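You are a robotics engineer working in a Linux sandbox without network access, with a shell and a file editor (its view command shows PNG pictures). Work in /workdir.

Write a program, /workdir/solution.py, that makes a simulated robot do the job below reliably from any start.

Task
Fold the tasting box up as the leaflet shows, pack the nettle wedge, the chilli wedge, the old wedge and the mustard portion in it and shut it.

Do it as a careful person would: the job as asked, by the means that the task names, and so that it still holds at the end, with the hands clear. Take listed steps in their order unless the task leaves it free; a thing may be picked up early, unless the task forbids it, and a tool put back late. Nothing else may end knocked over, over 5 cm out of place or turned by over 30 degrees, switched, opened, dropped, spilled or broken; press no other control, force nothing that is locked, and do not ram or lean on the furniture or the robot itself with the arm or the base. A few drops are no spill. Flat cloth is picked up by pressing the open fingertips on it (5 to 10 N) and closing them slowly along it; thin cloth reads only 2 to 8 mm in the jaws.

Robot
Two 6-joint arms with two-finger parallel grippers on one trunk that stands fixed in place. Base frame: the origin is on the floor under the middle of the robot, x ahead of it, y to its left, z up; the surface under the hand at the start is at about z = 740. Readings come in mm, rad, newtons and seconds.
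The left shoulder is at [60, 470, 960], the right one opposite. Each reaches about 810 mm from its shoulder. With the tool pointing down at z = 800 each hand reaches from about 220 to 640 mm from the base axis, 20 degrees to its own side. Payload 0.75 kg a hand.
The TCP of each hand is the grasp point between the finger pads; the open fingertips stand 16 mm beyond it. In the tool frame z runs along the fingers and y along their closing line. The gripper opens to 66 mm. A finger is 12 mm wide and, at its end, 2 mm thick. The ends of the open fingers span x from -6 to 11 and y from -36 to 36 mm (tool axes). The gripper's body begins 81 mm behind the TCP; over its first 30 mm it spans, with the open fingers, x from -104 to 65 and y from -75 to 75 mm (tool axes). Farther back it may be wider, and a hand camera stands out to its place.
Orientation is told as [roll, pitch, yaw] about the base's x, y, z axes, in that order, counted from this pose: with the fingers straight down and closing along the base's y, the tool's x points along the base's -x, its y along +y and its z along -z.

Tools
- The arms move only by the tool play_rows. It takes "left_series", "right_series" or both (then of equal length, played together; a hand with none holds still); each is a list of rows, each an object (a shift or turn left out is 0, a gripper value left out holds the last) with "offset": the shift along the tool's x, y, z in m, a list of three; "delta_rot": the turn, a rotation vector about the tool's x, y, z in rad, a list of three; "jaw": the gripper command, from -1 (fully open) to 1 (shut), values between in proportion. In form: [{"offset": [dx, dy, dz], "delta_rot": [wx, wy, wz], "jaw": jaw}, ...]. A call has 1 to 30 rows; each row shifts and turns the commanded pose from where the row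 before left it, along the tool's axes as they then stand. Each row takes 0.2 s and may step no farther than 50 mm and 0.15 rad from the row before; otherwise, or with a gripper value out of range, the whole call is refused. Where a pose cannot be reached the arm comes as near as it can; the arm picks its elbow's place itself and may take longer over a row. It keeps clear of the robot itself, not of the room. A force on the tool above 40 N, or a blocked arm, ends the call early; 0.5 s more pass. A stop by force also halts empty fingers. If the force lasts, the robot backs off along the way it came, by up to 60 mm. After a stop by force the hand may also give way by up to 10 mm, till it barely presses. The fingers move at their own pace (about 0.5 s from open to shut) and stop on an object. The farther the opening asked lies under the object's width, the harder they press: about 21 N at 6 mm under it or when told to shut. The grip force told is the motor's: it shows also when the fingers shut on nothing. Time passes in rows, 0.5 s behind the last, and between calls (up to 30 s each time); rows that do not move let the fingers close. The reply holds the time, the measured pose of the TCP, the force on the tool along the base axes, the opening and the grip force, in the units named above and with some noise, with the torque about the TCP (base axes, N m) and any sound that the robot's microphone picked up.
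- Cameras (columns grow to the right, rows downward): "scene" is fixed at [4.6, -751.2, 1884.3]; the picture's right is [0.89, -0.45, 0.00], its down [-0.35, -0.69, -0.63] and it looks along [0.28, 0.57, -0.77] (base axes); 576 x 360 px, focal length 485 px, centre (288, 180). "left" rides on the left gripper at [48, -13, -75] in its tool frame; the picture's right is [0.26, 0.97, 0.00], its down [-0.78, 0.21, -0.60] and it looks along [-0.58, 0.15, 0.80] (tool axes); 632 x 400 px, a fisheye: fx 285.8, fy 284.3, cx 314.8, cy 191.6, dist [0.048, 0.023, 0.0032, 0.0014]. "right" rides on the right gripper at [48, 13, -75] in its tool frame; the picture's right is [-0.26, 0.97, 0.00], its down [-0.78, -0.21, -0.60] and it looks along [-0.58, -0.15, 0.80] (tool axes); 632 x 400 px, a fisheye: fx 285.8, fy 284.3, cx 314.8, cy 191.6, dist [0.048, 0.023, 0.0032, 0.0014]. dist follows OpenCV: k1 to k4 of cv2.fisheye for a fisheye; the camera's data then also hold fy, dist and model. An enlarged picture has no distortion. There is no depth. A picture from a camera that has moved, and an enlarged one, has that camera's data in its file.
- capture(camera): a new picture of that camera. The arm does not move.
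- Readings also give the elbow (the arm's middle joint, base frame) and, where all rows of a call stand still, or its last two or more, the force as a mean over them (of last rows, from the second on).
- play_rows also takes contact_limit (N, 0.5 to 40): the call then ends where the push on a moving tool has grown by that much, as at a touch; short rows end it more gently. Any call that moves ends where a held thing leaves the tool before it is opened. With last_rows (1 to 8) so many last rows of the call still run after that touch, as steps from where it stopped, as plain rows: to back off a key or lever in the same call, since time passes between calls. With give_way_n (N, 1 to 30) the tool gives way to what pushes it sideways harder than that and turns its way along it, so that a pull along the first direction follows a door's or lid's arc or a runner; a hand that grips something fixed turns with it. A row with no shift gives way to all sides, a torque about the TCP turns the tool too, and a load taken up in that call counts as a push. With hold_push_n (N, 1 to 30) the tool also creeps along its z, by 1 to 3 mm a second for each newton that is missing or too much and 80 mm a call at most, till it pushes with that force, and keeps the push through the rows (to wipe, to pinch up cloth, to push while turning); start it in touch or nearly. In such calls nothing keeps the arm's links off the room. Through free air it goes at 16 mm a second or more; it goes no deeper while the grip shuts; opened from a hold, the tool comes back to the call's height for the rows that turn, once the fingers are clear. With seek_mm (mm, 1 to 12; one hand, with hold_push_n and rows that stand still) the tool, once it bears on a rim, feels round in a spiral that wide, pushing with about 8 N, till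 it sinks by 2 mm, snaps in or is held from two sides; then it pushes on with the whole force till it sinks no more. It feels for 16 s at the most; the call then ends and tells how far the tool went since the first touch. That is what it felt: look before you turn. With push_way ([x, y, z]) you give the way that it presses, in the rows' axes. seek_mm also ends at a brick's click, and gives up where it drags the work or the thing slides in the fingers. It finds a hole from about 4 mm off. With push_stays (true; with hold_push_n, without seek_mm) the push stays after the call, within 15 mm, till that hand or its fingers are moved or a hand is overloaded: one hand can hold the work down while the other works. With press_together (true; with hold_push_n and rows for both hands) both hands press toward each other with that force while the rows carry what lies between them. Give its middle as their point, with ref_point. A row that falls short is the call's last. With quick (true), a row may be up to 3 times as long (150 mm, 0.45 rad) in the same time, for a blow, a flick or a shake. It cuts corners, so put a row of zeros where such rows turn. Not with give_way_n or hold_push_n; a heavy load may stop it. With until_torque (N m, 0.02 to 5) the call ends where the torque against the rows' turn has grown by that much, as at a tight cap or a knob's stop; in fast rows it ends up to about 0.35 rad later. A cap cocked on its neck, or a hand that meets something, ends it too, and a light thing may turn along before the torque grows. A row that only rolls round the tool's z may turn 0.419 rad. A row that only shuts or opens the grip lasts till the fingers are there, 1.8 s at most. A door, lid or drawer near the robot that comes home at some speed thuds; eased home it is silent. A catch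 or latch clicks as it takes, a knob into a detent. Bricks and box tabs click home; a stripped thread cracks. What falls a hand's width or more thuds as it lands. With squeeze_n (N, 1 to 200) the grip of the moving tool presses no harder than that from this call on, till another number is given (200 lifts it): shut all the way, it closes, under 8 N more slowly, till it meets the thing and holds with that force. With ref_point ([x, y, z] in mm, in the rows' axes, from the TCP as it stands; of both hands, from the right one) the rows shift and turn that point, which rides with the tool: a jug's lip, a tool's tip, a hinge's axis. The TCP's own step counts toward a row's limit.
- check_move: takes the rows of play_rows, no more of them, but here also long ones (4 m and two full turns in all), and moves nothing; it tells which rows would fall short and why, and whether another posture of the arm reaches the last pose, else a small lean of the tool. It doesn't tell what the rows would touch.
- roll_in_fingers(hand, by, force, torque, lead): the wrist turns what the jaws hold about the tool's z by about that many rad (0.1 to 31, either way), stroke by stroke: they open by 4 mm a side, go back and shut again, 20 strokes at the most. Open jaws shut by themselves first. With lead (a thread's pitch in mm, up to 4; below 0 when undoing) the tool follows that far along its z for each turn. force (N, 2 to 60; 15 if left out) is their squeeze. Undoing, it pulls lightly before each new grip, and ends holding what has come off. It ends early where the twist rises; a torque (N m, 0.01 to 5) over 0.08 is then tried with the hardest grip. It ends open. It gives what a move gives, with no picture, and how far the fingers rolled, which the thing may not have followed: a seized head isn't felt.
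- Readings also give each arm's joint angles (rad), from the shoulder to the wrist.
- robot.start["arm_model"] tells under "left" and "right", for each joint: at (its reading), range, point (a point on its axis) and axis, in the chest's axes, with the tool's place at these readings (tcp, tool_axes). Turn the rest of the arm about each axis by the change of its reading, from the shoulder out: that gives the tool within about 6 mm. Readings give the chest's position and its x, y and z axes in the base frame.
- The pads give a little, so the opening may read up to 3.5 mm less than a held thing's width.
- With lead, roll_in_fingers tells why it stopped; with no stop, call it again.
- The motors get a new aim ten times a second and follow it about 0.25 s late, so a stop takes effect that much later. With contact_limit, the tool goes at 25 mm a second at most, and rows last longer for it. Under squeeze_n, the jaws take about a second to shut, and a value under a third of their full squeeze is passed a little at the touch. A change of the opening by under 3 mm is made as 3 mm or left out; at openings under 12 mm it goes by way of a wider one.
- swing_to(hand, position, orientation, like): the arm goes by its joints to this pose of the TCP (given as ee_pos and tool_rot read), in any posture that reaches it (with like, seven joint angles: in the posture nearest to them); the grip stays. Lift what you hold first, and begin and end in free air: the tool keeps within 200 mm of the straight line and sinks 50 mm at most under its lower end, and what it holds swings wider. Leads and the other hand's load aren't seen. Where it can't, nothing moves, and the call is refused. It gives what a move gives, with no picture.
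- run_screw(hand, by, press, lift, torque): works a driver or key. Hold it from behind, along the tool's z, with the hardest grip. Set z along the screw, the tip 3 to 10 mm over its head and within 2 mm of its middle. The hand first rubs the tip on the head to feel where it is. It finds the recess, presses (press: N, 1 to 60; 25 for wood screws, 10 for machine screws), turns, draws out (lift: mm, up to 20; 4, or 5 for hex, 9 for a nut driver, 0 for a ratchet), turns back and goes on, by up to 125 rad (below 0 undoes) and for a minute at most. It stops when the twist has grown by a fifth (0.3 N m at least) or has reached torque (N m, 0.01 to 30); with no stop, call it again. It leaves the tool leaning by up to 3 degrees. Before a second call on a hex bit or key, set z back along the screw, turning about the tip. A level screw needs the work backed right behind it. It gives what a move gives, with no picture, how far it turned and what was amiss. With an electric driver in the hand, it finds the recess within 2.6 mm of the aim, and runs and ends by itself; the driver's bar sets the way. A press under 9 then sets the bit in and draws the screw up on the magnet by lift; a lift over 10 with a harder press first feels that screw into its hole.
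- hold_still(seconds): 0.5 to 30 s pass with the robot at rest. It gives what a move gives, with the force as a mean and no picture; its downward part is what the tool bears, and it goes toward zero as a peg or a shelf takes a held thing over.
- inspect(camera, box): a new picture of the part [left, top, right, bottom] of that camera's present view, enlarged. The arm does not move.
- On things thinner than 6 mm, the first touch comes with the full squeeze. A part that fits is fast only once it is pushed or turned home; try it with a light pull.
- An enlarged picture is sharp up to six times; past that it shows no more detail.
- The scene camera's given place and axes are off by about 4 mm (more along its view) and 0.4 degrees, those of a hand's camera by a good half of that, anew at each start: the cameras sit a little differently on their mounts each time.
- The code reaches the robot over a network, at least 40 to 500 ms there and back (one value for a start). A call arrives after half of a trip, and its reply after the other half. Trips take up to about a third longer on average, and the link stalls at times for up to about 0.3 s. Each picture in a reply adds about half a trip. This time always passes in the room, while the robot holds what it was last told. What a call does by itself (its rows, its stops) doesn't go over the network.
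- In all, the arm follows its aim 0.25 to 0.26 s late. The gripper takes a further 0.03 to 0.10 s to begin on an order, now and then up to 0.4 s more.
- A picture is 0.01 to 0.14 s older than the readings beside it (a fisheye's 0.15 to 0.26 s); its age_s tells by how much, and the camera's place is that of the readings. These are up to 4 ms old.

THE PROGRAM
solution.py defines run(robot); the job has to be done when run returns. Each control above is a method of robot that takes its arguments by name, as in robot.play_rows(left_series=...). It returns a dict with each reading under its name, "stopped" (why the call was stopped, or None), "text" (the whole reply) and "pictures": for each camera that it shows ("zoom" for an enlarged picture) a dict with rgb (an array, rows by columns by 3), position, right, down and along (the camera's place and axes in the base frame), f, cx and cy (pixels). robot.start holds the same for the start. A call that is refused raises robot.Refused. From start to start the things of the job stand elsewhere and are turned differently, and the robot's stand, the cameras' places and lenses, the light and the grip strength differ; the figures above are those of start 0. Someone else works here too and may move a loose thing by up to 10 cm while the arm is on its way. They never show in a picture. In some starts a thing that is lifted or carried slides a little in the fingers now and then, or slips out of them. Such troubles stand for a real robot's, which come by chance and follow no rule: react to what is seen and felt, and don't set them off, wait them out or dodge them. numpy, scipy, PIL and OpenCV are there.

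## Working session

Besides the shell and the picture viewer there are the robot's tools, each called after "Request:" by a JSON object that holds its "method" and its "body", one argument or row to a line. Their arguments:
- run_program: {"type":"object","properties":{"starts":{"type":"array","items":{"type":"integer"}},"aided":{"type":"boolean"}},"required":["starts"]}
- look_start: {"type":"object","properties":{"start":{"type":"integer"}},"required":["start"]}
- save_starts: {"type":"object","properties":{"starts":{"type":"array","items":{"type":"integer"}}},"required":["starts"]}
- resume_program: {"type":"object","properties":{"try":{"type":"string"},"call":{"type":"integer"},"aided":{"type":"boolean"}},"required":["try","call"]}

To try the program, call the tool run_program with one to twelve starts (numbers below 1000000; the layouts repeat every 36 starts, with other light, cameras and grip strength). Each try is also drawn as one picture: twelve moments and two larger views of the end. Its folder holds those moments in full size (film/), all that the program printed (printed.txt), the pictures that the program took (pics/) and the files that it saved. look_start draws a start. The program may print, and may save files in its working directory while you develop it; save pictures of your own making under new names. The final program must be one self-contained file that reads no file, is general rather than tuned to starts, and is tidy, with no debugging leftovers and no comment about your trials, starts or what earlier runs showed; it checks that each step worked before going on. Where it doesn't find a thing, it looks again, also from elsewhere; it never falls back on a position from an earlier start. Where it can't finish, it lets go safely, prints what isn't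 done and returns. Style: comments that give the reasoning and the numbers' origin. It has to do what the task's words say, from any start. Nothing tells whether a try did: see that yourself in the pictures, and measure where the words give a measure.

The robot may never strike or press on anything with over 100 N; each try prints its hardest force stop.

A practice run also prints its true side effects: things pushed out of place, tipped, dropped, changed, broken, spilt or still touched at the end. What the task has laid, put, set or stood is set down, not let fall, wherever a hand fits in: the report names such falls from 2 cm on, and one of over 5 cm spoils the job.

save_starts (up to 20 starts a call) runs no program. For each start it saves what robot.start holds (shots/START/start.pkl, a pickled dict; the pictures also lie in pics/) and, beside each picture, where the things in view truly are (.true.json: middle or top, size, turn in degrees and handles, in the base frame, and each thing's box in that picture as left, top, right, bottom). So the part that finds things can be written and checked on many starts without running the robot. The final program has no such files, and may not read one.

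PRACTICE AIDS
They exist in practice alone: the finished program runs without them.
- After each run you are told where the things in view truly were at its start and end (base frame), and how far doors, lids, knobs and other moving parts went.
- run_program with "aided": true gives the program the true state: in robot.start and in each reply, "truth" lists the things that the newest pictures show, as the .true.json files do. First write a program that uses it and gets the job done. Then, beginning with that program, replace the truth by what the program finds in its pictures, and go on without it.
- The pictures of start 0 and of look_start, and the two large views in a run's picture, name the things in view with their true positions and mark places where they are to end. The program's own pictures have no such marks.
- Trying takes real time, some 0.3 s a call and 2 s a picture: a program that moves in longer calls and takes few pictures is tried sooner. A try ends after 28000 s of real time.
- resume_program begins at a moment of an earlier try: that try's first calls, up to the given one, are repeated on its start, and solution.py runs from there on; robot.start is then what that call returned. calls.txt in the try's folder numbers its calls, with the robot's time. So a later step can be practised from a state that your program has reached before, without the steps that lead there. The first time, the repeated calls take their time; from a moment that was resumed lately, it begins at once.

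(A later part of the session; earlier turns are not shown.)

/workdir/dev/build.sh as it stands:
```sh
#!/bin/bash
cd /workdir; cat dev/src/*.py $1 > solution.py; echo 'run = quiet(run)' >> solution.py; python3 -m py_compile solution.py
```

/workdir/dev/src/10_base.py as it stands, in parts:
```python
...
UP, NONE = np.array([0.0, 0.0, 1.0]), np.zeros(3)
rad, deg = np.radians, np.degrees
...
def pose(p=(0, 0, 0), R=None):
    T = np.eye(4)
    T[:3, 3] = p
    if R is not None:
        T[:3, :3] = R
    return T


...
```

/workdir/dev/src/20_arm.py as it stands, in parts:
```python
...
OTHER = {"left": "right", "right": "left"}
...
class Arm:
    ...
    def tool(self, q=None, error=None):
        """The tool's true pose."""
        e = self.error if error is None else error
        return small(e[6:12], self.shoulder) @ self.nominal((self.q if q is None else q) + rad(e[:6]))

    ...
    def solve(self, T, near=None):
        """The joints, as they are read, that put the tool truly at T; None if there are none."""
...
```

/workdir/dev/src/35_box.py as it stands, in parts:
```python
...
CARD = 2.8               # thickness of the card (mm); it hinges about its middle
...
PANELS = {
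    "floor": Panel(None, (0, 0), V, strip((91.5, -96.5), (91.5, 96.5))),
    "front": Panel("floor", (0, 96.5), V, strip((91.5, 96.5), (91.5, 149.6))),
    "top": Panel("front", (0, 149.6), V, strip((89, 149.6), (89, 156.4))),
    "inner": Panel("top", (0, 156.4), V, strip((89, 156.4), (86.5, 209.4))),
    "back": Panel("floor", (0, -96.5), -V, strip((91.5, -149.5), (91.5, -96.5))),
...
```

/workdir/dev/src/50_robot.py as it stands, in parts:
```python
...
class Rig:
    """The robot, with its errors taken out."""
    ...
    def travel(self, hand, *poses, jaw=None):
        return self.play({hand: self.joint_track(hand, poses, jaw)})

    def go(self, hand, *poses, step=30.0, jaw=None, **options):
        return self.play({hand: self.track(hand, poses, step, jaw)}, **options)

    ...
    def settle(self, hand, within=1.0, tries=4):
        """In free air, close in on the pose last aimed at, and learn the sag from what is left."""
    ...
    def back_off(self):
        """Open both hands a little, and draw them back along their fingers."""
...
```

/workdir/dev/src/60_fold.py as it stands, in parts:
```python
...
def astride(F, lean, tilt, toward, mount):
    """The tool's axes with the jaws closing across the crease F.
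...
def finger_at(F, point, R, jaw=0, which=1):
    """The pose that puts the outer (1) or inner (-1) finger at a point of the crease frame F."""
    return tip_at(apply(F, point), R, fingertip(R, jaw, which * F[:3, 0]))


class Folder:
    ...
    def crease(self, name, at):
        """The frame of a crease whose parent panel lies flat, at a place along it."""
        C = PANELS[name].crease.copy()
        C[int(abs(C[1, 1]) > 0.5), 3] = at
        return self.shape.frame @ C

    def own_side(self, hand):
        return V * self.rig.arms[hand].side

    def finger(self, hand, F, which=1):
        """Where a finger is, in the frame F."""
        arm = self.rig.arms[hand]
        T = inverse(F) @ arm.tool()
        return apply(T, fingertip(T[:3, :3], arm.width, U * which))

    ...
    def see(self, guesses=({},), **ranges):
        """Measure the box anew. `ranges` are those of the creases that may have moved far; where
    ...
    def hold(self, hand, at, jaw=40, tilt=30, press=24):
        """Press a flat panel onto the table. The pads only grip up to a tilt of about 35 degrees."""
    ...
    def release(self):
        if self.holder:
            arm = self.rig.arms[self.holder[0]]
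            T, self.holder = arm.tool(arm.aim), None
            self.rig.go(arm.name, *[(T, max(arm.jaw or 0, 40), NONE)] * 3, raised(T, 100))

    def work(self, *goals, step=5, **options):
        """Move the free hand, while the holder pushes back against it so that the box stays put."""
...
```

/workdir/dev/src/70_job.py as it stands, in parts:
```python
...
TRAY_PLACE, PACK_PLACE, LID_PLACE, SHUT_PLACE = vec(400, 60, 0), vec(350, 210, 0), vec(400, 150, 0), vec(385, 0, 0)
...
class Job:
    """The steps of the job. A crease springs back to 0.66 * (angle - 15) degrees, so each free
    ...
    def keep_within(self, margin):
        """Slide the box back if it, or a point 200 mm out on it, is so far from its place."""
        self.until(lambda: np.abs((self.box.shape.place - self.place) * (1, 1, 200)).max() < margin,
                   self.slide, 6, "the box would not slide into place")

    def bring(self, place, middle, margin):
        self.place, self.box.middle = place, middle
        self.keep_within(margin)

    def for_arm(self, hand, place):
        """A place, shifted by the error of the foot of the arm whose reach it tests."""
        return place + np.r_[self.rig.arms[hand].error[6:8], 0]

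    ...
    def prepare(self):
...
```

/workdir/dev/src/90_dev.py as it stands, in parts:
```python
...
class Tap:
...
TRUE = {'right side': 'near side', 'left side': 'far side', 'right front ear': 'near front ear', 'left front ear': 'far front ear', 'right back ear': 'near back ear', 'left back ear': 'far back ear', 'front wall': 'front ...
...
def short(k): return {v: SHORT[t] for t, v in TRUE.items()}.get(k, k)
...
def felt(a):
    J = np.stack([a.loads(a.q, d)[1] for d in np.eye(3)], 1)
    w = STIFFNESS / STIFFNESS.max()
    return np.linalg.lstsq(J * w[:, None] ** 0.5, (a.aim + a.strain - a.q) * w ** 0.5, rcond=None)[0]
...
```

Request:
{"method": "run_program", "body": {
  "starts": [91,20,64,72,78,73],
  "aided": true
}}

```text
start 91: the program ran to its end; ended at 512 s after 260 calls; force stops 1, the hardest at 40 N; side effects: none; picture: runs/112_start91/film.png
truly, at the start (base frame, mm): tasting box middle [412.0, -79.0, 741.0], turned -177.0 degrees; nettle wedge middle [682.0, 226.0, 752.0], turned -159.0 degrees; tasting box inside top [412.0, -81.0, 743.0], turned -177.0 degrees; chilli wedge middle [482.0, 326.0, 752.0], turned -71.0 degrees; old wedge middle [643.0, -499.0, 752.0], turned 60.0 degrees; mustard portion middle [409.0, -524.0, 752.0], turned 114.0 degrees; tasting box right back ear middle [301.0, -208.0, 741.0], turned to 0.0 degrees (shut 90.0, open 0.0); tasting box back wall middle [419.0, -202.0, 741.0], turned to -0.0 degrees (shut 90.0, open 0.0); tasting box inner wall middle [401.0, 103.0, 741.0], turned to -0.0 degrees (shut 90.0, open 0.0); tasting box wall top middle [403.0, 74.0, 741.0], turned to -0.0 degrees (shut 90.0, open 0.0); tasting box right front ear middle [287.0, 36.0, 741.0], turned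 to -0.0 degrees (shut 90.0, open 0.0); tasting box front wall middle [405.0, 44.0, 741.0], turned to -0.0 degrees (shut 90.0, open 0.0); tasting box right side middle [294.0, -86.0, 741.0], turned to -0.0 degrees (shut 90.0, open 0.0); tasting box right lid wing middle [319.0, -330.0, 741.0], turned to 0.0 degrees (shut 90.0, open 0.0); tasting box lid middle [426.0, -320.0, 741.0], turned to 0.0 degrees (shut 90.0, open 0.0); tasting box left back ear middle [537.0, -194.0, 741.0], turned to 0.0 degrees (shut 90.0, open 0.0)
truly, at the end (base frame, mm): tasting box middle [390.0, 144.0, 742.0], turned 180.0 degrees; nettle wedge middle [682.0, 226.0, 752.0], turned -159.0 degrees; tasting box inside top [390.0, 142.0, 743.0], turned 180.0 degrees; chilli wedge middle [476.0, 369.0, 752.0], turned 1.0 degrees; old wedge middle [643.0, -499.0, 752.0], turned 60.0 degrees; mustard portion middle [409.0, -524.0, 752.0], turned 114.0 degrees; tasting box lid flap middle [389.0, -211.0, 742.0], turned to 0.1 degrees (shut 90.0, open 0.0); tasting box back wall middle [390.0, 20.0, 742.0], turned to -0.0 degrees (shut 90.0, open 0.0); tasting box right back ear middle [273.0, 21.0, 749.0], turned to 0.0 degrees (shut 90.0, open 0.0); tasting box right side middle [273.0, 144.0, 749.0], turned to 16.2 degrees (shut 90.0, open 0.0); tasting box lid middle [389.0, -98.0, 741.0], turned to 0.0 degrees (shut 90.0, open 0.0); tasting box right lid wing middle [282.0, -101.0, 748.0], turned to 17.4 degrees (shut 90.0, open 0.0); tasting box left back ear middle [508.0, 21.0, 742.0], turned to 0.0 degrees (shut 90.0, open 0.0); tasting box left side middle [508.0, 143.0, 742.0], turned to 1.0 degrees (shut 90.0, open 0.0); tasting box left lid wing middle [497.0, -101.0, 742.0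], turned to 0.2 degrees (shut 90.0, open 0.0); tasting box front wall middle [390.0, 267.0, 742.0], turned to 0.0 degrees (shut 90.0, open 0.0)
truly, parts that move: tasting box right back ear turns from 90 (shut) to 0 (open) degrees: 0 at the start, 0 to 0 on the way, 0 at the end; tasting box back wall turns from 90 (shut) to 0 (open) degrees: -0 at the start, -0.1 to -0 on the way, -0 at the end; tasting box inner wall turns from 90 (shut) to 0 (open) degrees: -0 at the start, -0 to 0.1 on the way, 0 at the end; tasting box wall top turns from 90 (shut) to 0 (open) degrees: -0 at the start, -0 to -0 on the way, -0 at the end; tasting box right front ear turns from 90 (shut) to 0 (open) degrees: -0 at the start, -0 to -0 on the way, 0 at the end; tasting box front wall turns from 90 (shut) to 0 (open) degrees: -0 at the start, -0 to 0.1 on the way, 0 at the end; tasting box right side turns from 90 (shut) to 0 (open) degrees: -0 at the start, -0 to 35.3 on the way, 16.2 at the end; tasting box right lid wing turns from 90 (shut) to 0 (open) degrees: 0 at the start, -0.1 to 43.1 on the way, 17.4 at the end
RES [1, (17, 1.0), (0, 16.3), (-3, 0.2), (18, 17.4)]

start 20: the program ran to its end; ended at 497 s after 262 calls; force stops 2, the hardest at 40 N; side effects: none; picture: runs/112_start20/film.png
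truly, at the start (base frame, mm): tasting box middle [452.0, 59.0, 741.0], turned -175.0 degrees; nettle wedge middle [487.0, 437.0, 752.0], turned -114.0 degrees; tasting box inside top [452.0, 57.0, 743.0], turned -175.0 degrees; chilli wedge middle [728.0, 390.0, 752.0], turned 87.0 degrees; old wedge middle [590.0, -376.0, 752.0], turned 6.0 degrees; mustard portion middle [294.0, -316.0, 752.0], turned 75.0 degrees; tasting box right front ear middle [324.0, 171.0, 741.0], turned to -0.0 degrees (shut 90.0, open 0.0); tasting box front wall middle [441.0, 182.0, 741.0], turned to -0.0 degrees (shut 90.0, open 0.0); tasting box wall top middle [438.0, 211.0, 741.0], turned to -0.0 degrees (shut 90.0, open 0.0); tasting box inner wall middle [436.0, 241.0, 741.0], turned to -0.0 degrees (shut 90.0, open 0.0); tasting box right lid wing middle [366.0, -195.0, 741.0], turned to 0.0 degrees (shut 90.0, open 0.0); tasting box right back ear middle [345.0, -74.0, 741.0], turned to 0.0 degrees (shut 90.0, open 0.0); tasting box right side middle [334.0, 48.0, 741.0], turned to 0.0 degrees (shut 90.0, open 0.0); tasting box lid middle [473.0, -182.0, 741.0], turned to 0.0 degrees (shut 90.0, open 0.0); tasting box left front ear middle [559.0, 191.0, 741.0], turned to -0.0 degrees (shut 90.0, open 0.0); tasting box back wall middle [463.0, -64.0, 741.0], turned to -0.0 degrees (shut 90.0, open 0.0)
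truly, at the end (base frame, mm): tasting box middle [410.0, 149.0, 742.0], turned 178.0 degrees; nettle wedge middle [487.0, 437.0, 752.0], turned -114.0 degrees; tasting box inside top [410.0, 148.0, 743.0], turned 178.0 degrees; chilli wedge middle [728.0, 390.0, 752.0], turned 87.0 degrees; old wedge middle [590.0, -376.0, 752.0], turned 6.0 degrees; mustard portion middle [354.0, -388.0, 752.0], turned 76.0 degrees; tasting box back wall middle [405.0, 26.0, 742.0], turned to -0.0 degrees (shut 90.0, open 0.0); tasting box lid flap middle [395.0, -205.0, 742.0], turned to 0.1 degrees (shut 90.0, open 0.0); tasting box right back ear middle [287.0, 32.0, 742.0], turned to 0.0 degrees (shut 90.0, open 0.0); tasting box lid middle [400.0, -92.0, 741.0], turned to 0.0 degrees (shut 90.0, open 0.0); tasting box right side middle [292.0, 154.0, 742.0], turned to 0.8 degrees (shut 90.0, open 0.0); tasting box left back ear middle [523.0, 22.0, 742.0], turned to 0.0 degrees (shut 90.0, open 0.0); tasting box right lid wing middle [292.0, -91.0, 742.0], turned to 0.3 degrees (shut 90.0, open 0.0); tasting box left side middle [528.0, 144.0, 742.0], turned to 0.1 degrees (shut 90.0, open 0.0); tasting box left lid wing middle [508.0, -100.0, 742.0], turned to 1.4 degrees (shut 90.0, open 0.0); tasting box front wall middle [415.0, 273.0, 742.0], turned to -0.0 degrees (shut 90.0, open 0.0)
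truly, parts that move: tasting box right front ear turns from 90 (shut) to 0 (open) degrees: -0 at the start, -0 to -0 on the way, 0 at the end; tasting box front wall turns from 90 (shut) to 0 (open) degrees: -0 at the start, -0 to -0 on the way, -0 at the end; tasting box wall top turns from 90 (shut) to 0 (open) degrees: -0 at the start, -0 to 0.1 on the way, 0 at the end; tasting box inner wall turns from 90 (shut) to 0 (open) degrees: -0 at the start, -0 to -0 on the way, 0 at the end; tasting box right lid wing turns from 90 (shut) to 0 (open) degrees: 0 at the start, 0 to 15 on the way, 0.3 at the end; tasting box right back ear turns from 90 (shut) to 0 (open) degrees: 0 at the start, 0 to 0 on the way, 0 at the end; tasting box right side turns from 90 (shut) to 0 (open) degrees: 0 at the start, 0 to 1.7 on the way, 0.8 at the end; tasting box lid turns from 90 (shut) to 0 (open) degrees: 0 at the start, 0 to 0.1 on the way, 0 at the end
RES [0, (-3, 0.1), (18, 0.9), (17, 1.4), (0, 0.3)]

start 64: the program ran to its end; ended at 496 s after 254 calls; force stops 1, the hardest at 40 N; side effects: none; picture: runs/112_start64/film.png
truly, at the start (base frame, mm): tasting box middle [442.0, 73.0, 741.0], turned 165.0 degrees; nettle wedge middle [547.0, 342.0, 752.0], turned -67.0 degrees; tasting box inside top [442.0, 71.0, 743.0], turned 165.0 degrees; chilli wedge middle [399.0, 474.0, 752.0], turned -75.0 degrees; old wedge middle [570.0, -259.0, 752.0], turned 139.0 degrees; mustard portion middle [597.0, -463.0, 752.0], turned 82.0 degrees; tasting box lid middle [378.0, -160.0, 741.0], turned to 0.0 degrees (shut 90.0, open 0.0); tasting box left lid wing middle [481.0, -192.0, 741.0], turned to 0.0 degrees (shut 90.0, open 0.0); tasting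 box back wall middle [409.0, -46.0, 741.0], turned to -0.0 degrees (shut 90.0, open 0.0); tasting box right lid wing middle [273.0, -134.0, 741.0], turned to 0.0 degrees (shut 90.0, open 0.0); tasting box lid flap middle [347.0, -269.0, 741.0], turned to 0.0 degrees (shut 90.0, open 0.0); tasting box left back ear middle [523.0, -77.0, 741.0], turned to 0.0 degrees (shut 90.0, open 0.0); tasting box right back ear middle [296.0, -14.0, 741.0], turned to 0.0 degrees (shut 90.0, open 0.0); tasting box right side middle [328.0, 104.0, 741.0], turned to 0.0 degrees (shut 90.0, open 0.0); tasting box right front ear middle [361.0, 223.0, 741.0], turned to -0.0 degrees (shut 90.0, open 0.0); tasting box front wall middle [475.0, 192.0, 741.0], turned to -0.0 degrees (shut 90.0, open 0.0)
truly, at the end (base frame, mm): tasting box middle [407.0, 146.0, 742.0], turned 177.0 degrees; nettle wedge middle [547.0, 342.0, 752.0], turned -67.0 degrees; tasting box inside top [407.0, 144.0, 743.0], turned 177.0 degrees; chilli wedge middle [399.0, 474.0, 752.0], turned -75.0 degrees; old wedge middle [501.0, -394.0, 752.0], turned 179.0 degrees; mustard portion middle [597.0, -463.0, 752.0], turned 82.0 degrees; tasting box back wall middle [400.0, 23.0, 742.0], turned to -0.0 degrees (shut 90.0, open 0.0); tasting box lid flap middle [387.0, -208.0, 742.0], turned to 0.1 degrees (shut 90.0, open 0.0); tasting box right back ear middle [283.0, 30.0, 748.0], turned to 0.0 degrees (shut 90.0, open 0.0); tasting box right side middle [290.0, 153.0, 748.0], turned to 14.1 degrees (shut 90.0, open 0.0); tasting box lid middle [393.0, -95.0, 741.0], turned to 0.0 degrees (shut 90.0, open 0.0); tasting box left back ear middle [518.0, 17.0, 742.0], turned to 0.0 degrees (shut 90.0, open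 0.0); tasting box right lid wing middle [285.0, -92.0, 742.0], turned to 0.2 degrees (shut 90.0, open 0.0); tasting box left side middle [525.0, 139.0, 742.0], turned to 0.1 degrees (shut 90.0, open 0.0); tasting box left lid wing middle [501.0, -105.0, 742.0], turned to 1.4 degrees (shut 90.0, open 0.0); tasting box front wall middle [414.0, 269.0, 742.0], turned to -0.0 degrees (shut 90.0, open 0.0)
truly, parts that move: tasting box lid turns from 90 (shut) to 0 (open) degrees: 0 at the start, 0 to 0.1 on the way, 0 at the end; tasting box left lid wing turns from 90 (shut) to 0 (open) degrees: 0 at the start, 0 to 1.8 on the way, 1.4 at the end; tasting box back wall turns from 90 (shut) to 0 (open) degrees: -0 at the start, -0.1 to -0 on the way, -0 at the end; tasting box right lid wing turns from 90 (shut) to 0 (open) degrees: 0 at the start, 0 to 13.9 on the way, 0.2 at the end; tasting box lid flap turns from 90 (shut) to 0 (open) degrees: 0 at the start, 0 to 0.1 on the way, 0.1 at the end; tasting box left back ear turns from 90 (shut) to 0 (open) degrees: 0 at the start, 0 to 0 on the way, 0 at the end; tasting box right back ear turns from 90 (shut) to 0 (open) degrees: 0 at the start, 0 to 0 on the way, 0 at the end; tasting box right side turns from 90 (shut) to 0 (open) degrees: 0 at the start, 0 to 40.2 on the way, 14.1 at the end
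RES [0, (-3, 0.1), (18, 14.1), (17, 1.4), (0, 0.2)]

start 72: the program ran to its end; ended at 535 s after 259 calls; force stops 1, the hardest at 40 N; side effects: none; picture: runs/112_start72/film.png
truly, at the start (base frame, mm): tasting box middle [350.0, 127.0, 741.0], turned -164.0 degrees; nettle wedge middle [540.0, 333.0, 752.0], turned -100.0 degrees; tasting box inside top [351.0, 126.0, 743.0], turned -164.0 degrees; chilli wedge middle [288.0, 472.0, 752.0], turned -60.0 degrees; old wedge middle [565.0, -279.0, 752.0], turned -172.0 degrees; mustard portion middle [281.0, -340.0, 752.0], turned -65.0 degrees; tasting box front wall middle [315.0, 246.0, 741.0], turned to -0.0 degrees (shut 90.0, open 0.0); tasting box right back ear middle [272.0, -24.0, 741.0], turned to 0.0 degrees (shut 90.0, open 0.0); tasting box wall top middle [307.0, 274.0, 741.0], turned to -0.0 degrees (shut 90.0, open 0.0); tasting box left front ear middle [429.0, 278.0, 741.0], turned to -0.0 degrees (shut 90.0, open 0.0); tasting box left side middle [464.0, 161.0, 741.0], turned to 0.0 degrees (shut 90.0, open 0.0); tasting box inner wall middle [299.0, 302.0, 741.0], turned to 0.0 degrees (shut 90.0, open 0.0); tasting box right lid wing middle [316.0, -138.0, 741.0], turned to 0.0 degrees (shut 90.0, open 0.0); tasting box back wall middle [385.0, 9.0, 741.0], turned to -0.0 degrees (shut 90.0, open 0.0); tasting box right side middle [237.0, 94.0, 741.0], turned to 0.0 degrees (shut 90.0, open 0.0); tasting box right front ear middle [202.0, 211.0, 741.0], turned to -0.0 degrees (shut 90.0, open 0.0)
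truly, at the end (base frame, mm): tasting box middle [406.0, 145.0, 742.0], turned 177.0 degrees; nettle wedge middle [540.0, 333.0, 752.0], turned -100.0 degrees; tasting box inside top [406.0, 143.0, 743.0], turned 177.0 degrees; chilli wedge middle [288.0, 472.0, 752.0], turned -60.0 degrees; old wedge middle [558.0, -371.0, 752.0], turned -180.0 degrees; mustard portion middle [281.0, -340.0, 752.0], turned -65.0 degrees; tasting box lid flap middle [387.0, -209.0, 742.0], turned to 0.1 degrees (shut 90.0, open 0.0); tasting box back wall middle [399.0, 22.0, 741.0], turned to 0.0 degrees (shut 90.0, open 0.0); tasting box right back ear middle [282.0, 29.0, 748.0], turned to 0.0 degrees (shut 90.0, open 0.0); tasting box right side middle [289.0, 151.0, 748.0], turned to 14.2 degrees (shut 90.0, open 0.0); tasting box lid middle [393.0, -96.0, 741.0], turned to 0.0 degrees (shut 90.0, open 0.0); tasting box right lid wing middle [286.0, -94.0, 747.0], turned to 15.6 degrees (shut 90.0, open 0.0); tasting box left back ear middle [517.0, 16.0, 742.0], turned to 0.0 degrees (shut 90.0, open 0.0); tasting box left side middle [524.0, 139.0, 742.0], turned to 0.0 degrees (shut 90.0, open 0.0); tasting box left lid wing middle [501.0, -105.0, 742.0], turned to 1.4 degrees (shut 90.0, open 0.0); tasting box front wall middle [412.0, 268.0, 742.0], turned to -0.0 degrees (shut 90.0, open 0.0)
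truly, parts that move: tasting box front wall turns from 90 (shut) to 0 (open) degrees: -0 at the start, -0 to -0 on the way, -0 at the end; tasting box right back ear turns from 90 (shut) to 0 (open) degrees: 0 at the start, 0 to 0 on the way, 0 at the end; tasting box wall top turns from 90 (shut) to 0 (open) degrees: -0 at the start, -0 to 0.2 on the way, 0 at the end; tasting box left front ear turns from 90 (shut) to 0 (open) degrees: -0 at the start, -0 to -0 on the way, 0 at the end; tasting box left side turns from 90 (shut) to 0 (open) degrees: 0 at the start, 0 to 12.8 on the way, 0 at the end; tasting box inner wall turns from 90 (shut) to 0 (open) degrees: 0 at the start, 0 to 0 on the way, 0 at the end; tasting box right lid wing turns from 90 (shut) to 0 (open) degrees: 0 at the start, 0 to 34.3 on the way, 15.6 at the end; tasting box back wall turns from 90 (shut) to 0 (open) degrees: -0 at the start, -0.1 to -0 on the way, 0 at the end
RES [0, (-3, 0.0), (18, 14.2), (17, 1.4), (0, 15.6)]

start 78: the program ran to its end; ended at 551 s after 271 calls; force stops 1, the hardest at 40 N; side effects: none; picture: runs/112_start78/film.png
truly, at the start (base frame, mm): tasting box middle [422.0, -38.0, 741.0], turned 146.0 degrees; nettle wedge middle [486.0, 274.0, 752.0], turned 7.0 degrees; tasting box inside top [421.0, -39.0, 743.0], turned 146.0 degrees; chilli wedge middle [300.0, 385.0, 752.0], turned -33.0 degrees; old wedge middle [345.0, -456.0, 752.0], turned 77.0 degrees; mustard portion middle [485.0, -396.0, 752.0], turned -85.0 degrees; tasting box left lid wing middle [374.0, -301.0, 741.0], turned to 0.0 degrees (shut 90.0, open 0.0); tasting box left back ear middle [451.0, -205.0, 741.0], turned to 0.0 degrees (shut 90.0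, open 0.0); tasting box right side middle [325.0, 29.0, 741.0], turned to 0.0 degrees (shut 90.0, open 0.0); tasting box right front ear middle [394.0, 130.0, 741.0], turned to -0.0 degrees (shut 90.0, open 0.0); tasting box lid middle [287.0, -237.0, 741.0], turned to 0.0 degrees (shut 90.0, open 0.0); tasting box front wall middle [492.0, 64.0, 741.0], turned to -0.0 degrees (shut 90.0, open 0.0); tasting box back wall middle [353.0, -140.0, 741.0], turned to -0.0 degrees (shut 90.0, open 0.0); tasting box wall top middle [508.0, 89.0, 741.0], turned to -0.0 degrees (shut 90.0, open 0.0); tasting box right back ear middle [256.0, -73.0, 741.0], turned to 0.0 degrees (shut 90.0, open 0.0); tasting box left side middle [520.0, -104.0, 741.0], turned to 0.0 degrees (shut 90.0, open 0.0)
truly, at the end (base frame, mm): tasting box middle [404.0, 151.0, 742.0], turned 178.0 degrees; nettle wedge middle [479.0, 374.0, 752.0], turned 2.0 degrees; tasting box inside top [404.0, 149.0, 743.0], turned 178.0 degrees; chilli wedge middle [297.0, 393.0, 752.0], turned -38.0 degrees; old wedge middle [345.0, -456.0, 752.0], turned 77.0 degrees; mustard portion middle [485.0, -396.0, 752.0], turned -85.0 degrees; tasting box back wall middle [399.0, 28.0, 742.0], turned to -0.0 degrees (shut 90.0, open 0.0); tasting box lid flap middle [389.0, -203.0, 742.0], turned to 0.1 degrees (shut 90.0, open 0.0); tasting box right back ear middle [282.0, 33.0, 748.0], turned to 0.0 degrees (shut 90.0, open 0.0); tasting box right side middle [286.0, 156.0, 748.0], turned to 14.2 degrees (shut 90.0, open 0.0); tasting box lid middle [394.0, -90.0, 741.0], turned to 0.0 degrees (shut 90.0, open 0.0); tasting box left back ear middle [517.0, 24.0, 742.0], turned to 0.0 degrees (shut 90.0, open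 0.0); tasting box right lid wing middle [286.0, -89.0, 742.0], turned to 0.1 degrees (shut 90.0, open 0.0); tasting box left side middle [522.0, 146.0, 742.0], turned to 0.1 degrees (shut 90.0, open 0.0); tasting box left lid wing middle [501.0, -98.0, 742.0], turned to 1.4 degrees (shut 90.0, open 0.0); tasting box front wall middle [409.0, 274.0, 742.0], turned to -0.0 degrees (shut 90.0, open 0.0)
truly, parts that move: tasting box left lid wing turns from 90 (shut) to 0 (open) degrees: 0 at the start, 0 to 1.8 on the way, 1.4 at the end; tasting box left back ear turns from 90 (shut) to 0 (open) degrees: 0 at the start, 0 to 0 on the way, 0 at the end; tasting box right side turns from 90 (shut) to 0 (open) degrees: 0 at the start, 0 to 40.2 on the way, 14.2 at the end; tasting box right front ear turns from 90 (shut) to 0 (open) degrees: -0 at the start, -0 to -0 on the way, 0 at the end; tasting box lid turns from 90 (shut) to 0 (open) degrees: 0 at the start, 0 to 0 on the way, 0 at the end; tasting box front wall turns from 90 (shut) to 0 (open) degrees: -0 at the start, -0 to -0 on the way, -0 at the end; tasting box back wall turns from 90 (shut) to 0 (open) degrees: -0 at the start, -0 to -0 on the way, -0 at the end; tasting box wall top turns from 90 (shut) to 0 (open) degrees: -0 at the start, -0.1 to 0.1 on the way, -0 at the end
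RES [0, (-3, 0.1), (18, 14.2), (17, 1.4), (0, 0.1)]

start 73: the program ran to its end; ended at 650 s after 288 calls; force stops 2, the hardest at 40 N; side effects: none; picture: runs/112_start73/film.png
truly, at the start (base frame, mm): tasting box middle [382.0, -10.0, 741.0], turned 145.0 degrees; nettle wedge middle [583.0, 299.0, 752.0], turned 155.0 degrees; tasting box inside top [381.0, -12.0, 743.0], turned 145.0 degrees; chilli wedge middle [424.0, 317.0, 752.0], turned 64.0 degrees; old wedge middle [571.0, -379.0, 752.0], turned 147.0 degrees; mustard portion middle [407.0, -346.0, 752.0], turned 40.0 degrees; tasting box back wall middle [311.0, -111.0, 741.0], turned to -0.0 degrees (shut 90.0, open 0.0); tasting box left back ear middle [408.0, -178.0, 741.0], turned to 0.0 degrees (shut 90.0, open 0.0); tasting box lid middle [243.0, -207.0, 741.0], turned to 0.0 degrees (shut 90.0, open 0.0); tasting box right side middle [286.0, 58.0, 741.0], turned to 0.0 degrees (shut 90.0, open 0.0); tasting box left lid wing middle [329.0, -272.0, 741.0], turned to 0.0 degrees (shut 90.0, open 0.0); tasting box right back ear middle [215.0, -42.0, 741.0], turned to 0.0 degrees (shut 90.0, open 0.0); tasting box left side middle [479.0, -78.0, 741.0], turned to 0.0 degrees (shut 90.0, open 0.0); tasting box right front ear middle [356.0, 158.0, 741.0], turned to -0.0 degrees (shut 90.0, open 0.0); tasting box right lid wing middle [153.0, -148.0, 741.0], turned to 0.0 degrees (shut 90.0, open 0.0); tasting box front wall middle [453.0, 91.0, 741.0], turned to -0.0 degrees (shut 90.0, open 0.0)
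truly, at the end (base frame, mm): tasting box middle [399.0, 149.0, 742.0], turned -180.0 degrees; nettle wedge middle [583.0, 299.0, 752.0], turned 155.0 degrees; tasting box inside top [399.0, 147.0, 743.0], turned -180.0 degrees; chilli wedge middle [436.0, 378.0, 752.0], turned 9.0 degrees; old wedge middle [571.0, -379.0, 752.0], turned 147.0 degrees; mustard portion middle [412.0, -407.0, 752.0], turned 41.0 degrees; tasting box lid flap middle [400.0, -206.0, 742.0], turned to 0.1 degrees (shut 90.0, open 0.0); tasting box back wall middle [399.0, 25.0, 741.0], turned to 0.0 degrees (shut 90.0, open 0.0); tasting box right back ear middle [282.0, 26.0, 748.0], turned to 0.0 degrees (shut 90.0, open 0.0); tasting box right side middle [282.0, 149.0, 748.0], turned to 14.8 degrees (shut 90.0, open 0.0); tasting box lid middle [400.0, -93.0, 741.0], turned to -0.0 degrees (shut 90.0, open 0.0); tasting box left back ear middle [517.0, 26.0, 742.0], turned to 0.0 degrees (shut 90.0, open 0.0); tasting box right lid wing middle [292.0, -96.0, 742.0], turned to 1.2 degrees (shut 90.0, open 0.0); tasting box left side middle [517.0, 149.0, 742.0], turned to 0.6 degrees (shut 90.0, open 0.0); tasting box left lid wing middle [508.0, -96.0, 742.0], turned to 0.2 degrees (shut 90.0, open 0.0); tasting box front wall middle [399.0, 272.0, 742.0], turned to -0.0 degrees (shut 90.0, open 0.0)
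truly, parts that move: tasting box back wall turns from 90 (shut) to 0 (open) degrees: -0 at the start, -0.1 to -0 on the way, 0 at the end; tasting box left back ear turns from 90 (shut) to 0 (open) degrees: 0 at the start, 0 to 0 on the way, 0 at the end; tasting box lid turns from 90 (shut) to 0 (open) degrees: 0 at the start, 0 to 0.1 on the way, -0 at the end; tasting box right side turns from 90 (shut) to 0 (open) degrees: 0 at the start, 0 to 37.2 on the way, 14.8 at the end; tasting box left lid wing turns from 90 (shut) to 0 (open) degrees: 0 at the start, 0 to 13.9 on the way, 0.2 at the end; tasting box right back ear turns from 90 (shut) to 0 (open) degrees: 0 at the start, 0 to 0 on the way, 0 at the end; tasting box left side turns from 90 (shut) to 0 (open) degrees: 0 at the start, 0 to 0.9 on the way, 0.6 at the end; tasting box right front ear turns from 90 (shut) to 0 (open) degrees: -0 at the start, -0 to -0 on the way, 0 at the end
RES [1, (17, 0.6), (0, 14.8), (-3, 0.2), (18, 1.2)]
```

```bash
cd /workdir; rm -rf runs/112_*/pics; for s in 20 64 ; do echo == $s; grep -E "^  (fS|fW|nS|nW) | P |call|TROUB" runs/112_start$s/log.txt | grep -vE " (both|held|edge) " | cut -c1-140; done
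```

```text
== 20
far side P -3
  fS sq5 w64.3 in(-12.1,2.1) out(52.2,0.2) g7 F[-5.1  0.4 -7.5] ang 1.0 lost -0.77
  fS press w64.3 in(-11.7,2.1) out(52.6,1.6) g7 F[  2.3   0.7 -22.8] ang 2.6 lost -0.82
  fS nine w63.7 in(-11.9,2.4) out(51.1,12.0) g9 F[  2.9   0.4 -23.4] ang 13.8 lost -0.79
  fS top30 w40.4 in(-10.6,2.9) out(24.8,22.4) g0 F[ 10.3  -3.1 -25.3] ang 0.1 lost 22.33
near side P 18
  nS sq5 w63.6 in(-11.5,2.4) out(52.1,-0.1) g4 F[-2.3 -0.6 -5.6] ang 0.0 lost -0.08
   call 180 play_rows [] stopped in row 7 (right hand): the force on the tool passed its limit at 40 N (the readings are from after the stop
TROUBLE stopped in row 7 (right hand): the force on the tool passed its limit at 40 N (the readings are from after the stop); the commanded 
far wing P 17
  fW sq5 w55.1 in(-10.2,2.2) out(44.9,0.7) g7 F[-5.4 -0.5 -7.4] ang 1.6 lost -0.53
   call 224 play_rows [] stopped in row 7 (right hand): the force on the tool passed its limit at 40 N (the readings are from after the stop
TROUBLE stopped in row 7 (right hand): the force on the tool passed its limit at 40 N (the readings are from after the stop); the commanded 
near wing P 0
  nW sq5 w55.5 in(-11.5,2.0) out(44.0,0.6) g6 F[-5.4 -1.1 -8.4] ang 1.8 lost -0.82
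  nW press w55.5 in(-11.2,1.4) out(44.3,1.2) g6 F[  0.   -0.2 -22.4] ang 3.3 lost -1.44
  nW nine w54.8 in(-11.5,1.9) out(42.7,10.4) g12 F[ -0.   -0.8 -23.4] ang 14.9 lost -1.23
  nW top30 w33.4 in(-8.7,2.5) out(20.4,18.9) g0 F[  4.4   2.9 -14.8] ang 0.3 lost 18.61
== 64
far side P -3
  fS sq5 w59.9 in(-8.4,2.8) out(51.5,1.1) g5 F[-5.   0.  -8.1] ang 1.0 lost 0.20
  fS press w60.3 in(-8.3,2.3) out(52.0,2.1) g5 F[  1.9   0.7 -22.9] ang 2.6 lost -0.34
  fS nine w59.6 in(-8.5,3.0) out(50.3,12.7) g10 F[  3.6  -0.5 -24.5] ang 13.5 lost 0.24
  fS top30 w41.1 in(-8.3,3.1) out(27.7,23.0) g0 F[  8.3  -2.1 -24.3] ang 0.1 lost 22.91
near side P 18
  nS sq5 w65.1 in(-12.8,3.0) out(52.3,0.9) g7 F[-3.6  0.1 -7.6] ang 0.7 lost 0.24
  nS press w64.8 in(-13.4,2.6) out(51.4,1.8) g6 F[-15.8  -0.7 -21.6] ang 2.0 lost -0.11
  nS nine w64.4 in(-13.3,2.7) out(50.3,12.8) g10 F[-16.2  -0.2 -23.1] ang 14.2 lost -0.30
  nS top30 w61.4 in(-13.4,3.5) out(39.8,34.2) g10 F[-15.5  -0.2 -23.6] ang 40.2 lost -0.32
far wing P 17
  fW sq5 w51.4 in(-7.4,2.9) out(44.0,1.5) g6 F[-5.7 -0.2 -7.9] ang 1.8 lost 0.04
   call 219 play_rows [] stopped in row 7 (right hand): the force on the tool passed its limit at 40 N (the readings are from after the stop
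TROUBLE stopped in row 7 (right hand): the force on the tool passed its limit at 40 N (the readings are from after the stop); the commanded 
near wing P 0
  nW sq5 w55.9 in(-11.4,2.0) out(44.5,0.5) g7 F[-5.1 -0.7 -7.9] ang 1.7 lost -0.88
  nW press w55.9 in(-11.3,2.0) out(44.6,1.7) g7 F[ -0.1  -0.8 -23.6] ang 3.1 lost -0.76
  nW nine w55.1 in(-11.5,2.3) out(42.9,10.8) g11 F[  0.   -1.1 -24.1] ang 13.9 lost -0.06
  nW top30 w33.7 in(-10.6,3.0) out(18.9,19.4) g0 F[  5.6   3.8 -14.3] ang 0.2 lost 19.27
```

```bash
cd /workdir; grep -hE "^  (fS|fW|nW) held" runs/11[12]_*/log.txt | sed -E 's/.* ang ([-0-9.]+).*/\1/' | tr '\n' ' '; echo; cat > dev/exp/e59.py <<'EOF'
Rig.watch = False
def staged(self, name, at):
    hand = OTHER[self.holder[0]]
    rig, arm, F, length = self.rig, self.rig.arms[hand], self.crease(name, at), PANELS[name].length
    out, wide = F[:3, 0], length + 10.5
    tight = length - 12
    toward = self.own_side(hand) if abs(out[0]) > 0.5 else U
    key = {v: k for k, v in TRUE.items()}[name]
    def outer(x, z, lean=-4):
        return finger_at(F, (x, 0, z), astride(F, lean, 0, toward, 1), wide, 1)
    def inner(lean):
        return finger_at(F, (edge - wide, 0, CARD), astride(F, lean, 0, toward, 1), wide, -1)
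    def note(tag):
        a, b = self.finger(hand, F, -1), self.finger(hand, F, 1); t = rig.robot.truth.get(key, {'now': -9, 'n': 0})
        print(f"  {short(name)} {tag} w{arm.width} in({a[0]:.1f},{a[2]:.1f}) out({b[0]:.1f},{b[2]:.1f}) g{rig.robot.last[hand + '_grasp_force']:.0f} F{F[:3, :3].T @ felt(arm)} ang {t['now']}{'' if t['n'] == rig.robot.n else '?'} lost {b[2] - length * np.sin(rad(t['now'])):.2f}")
        return t['now']
    above = outer(length - 15, 80, 0)
    rig.travel(hand, above, jaw=wide)
    rig.go(hand, outer(length + 5, 25), outer(length + 5, 6), step=20)
    rig.settle(hand, 0.8)
    feel, push = -4 * UP - 5 * out, -24 * UP - 9 * out
    seen = []
    for top, dwell in ((10, 6), (30, 0)):
        self.work((outer(length + 5, 1), wide, NONE), (outer(length + 4, 0), wide, -4 * UP), *[(outer(length, 0), wide, feel)] * 3)
        edge = self.finger(hand, F)[0]; seen.append(note('edge'))
        self.work((outer(edge, 0, -3), wide, feel), *[(inner(-2), wide, feel - 4 * UP)] * 2)
        self.work(*[(inner(-2), tight, feel - 4 * UP)] * 6, squeeze_n=5); note('sq5')
        self.work((inner(-0.5), tight, -12 * UP - 4 * out), (inner(0), tight, push))
        leans = [lean for lean in np.linspace(0, top, top // 3 + 1) if arm.solve(inner(lean + 1), arm.aim) is not None]
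        self.work(*[(inner(lean), tight, push) for lean in [0] + leans], step=8, squeeze_n=12); seen.append(note(f'top{leans[-1]:.0f}'))
        if dwell: rig.note(rig.robot.hold_still(seconds=dwell)); note('held')
        self.work((inner(leans[-1] * 0.7), tight, push), (inner(leans[-1] * 0.4), tight, push), step=8); note('back')
        T, w = arm.tool(), min(arm.width + 8, 66)
        self.work(*[(T, w, -16 * UP)] * 3, (T, w, NONE), (pose(UP * 8) @ T, w, NONE), step=15, squeeze_n=200); note('open')
    self.work((pose(UP * 30) @ T, w, NONE), step=15)
    rig.go(hand, above)
    return seen[1:]
def run(robot):
    tap = Tap(robot); rig = Rig(tap); job = Job(rig)
    job.prepare(); box, pk = job.box, job.packer; res = []
    def one(name, hand, spot, at):
        job.keep_within(16); seen = []
        try:
            box.hold(hand, spot, jaw=56, press=26); seen = staged(box, name, at); box.release()
        except Trouble as e:
            print('TROUBLE', e); box.holder = None; rig.back_off()
        box.see(**{name: (-3, 110)})
        res.append((*seen, tap.truth.get({v: k for k, v in TRUE.items()}[name], {}).get('now')))
    one("far side", "right", (0, -15), 70)
    job.bring(job.for_arm("right", LID_PLACE), -225, 8)
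    one("far wing", "left", (0, -195), -280)
    print(' ' * 200); print('RES', res)
EOF
dev/build.sh dev/exp/e59.py
```

```text
13.5 13.1 15.1 14.0 13.4 15.3 13.8 13.7 15.2 13.6 14.0 15.2 12.7 13.0 15.5 13.7 14.8 16.3 14.2 15.0 13.4 0.2 12.8 14.9 13.9 12.3 13.7 13.4 17.1 
```

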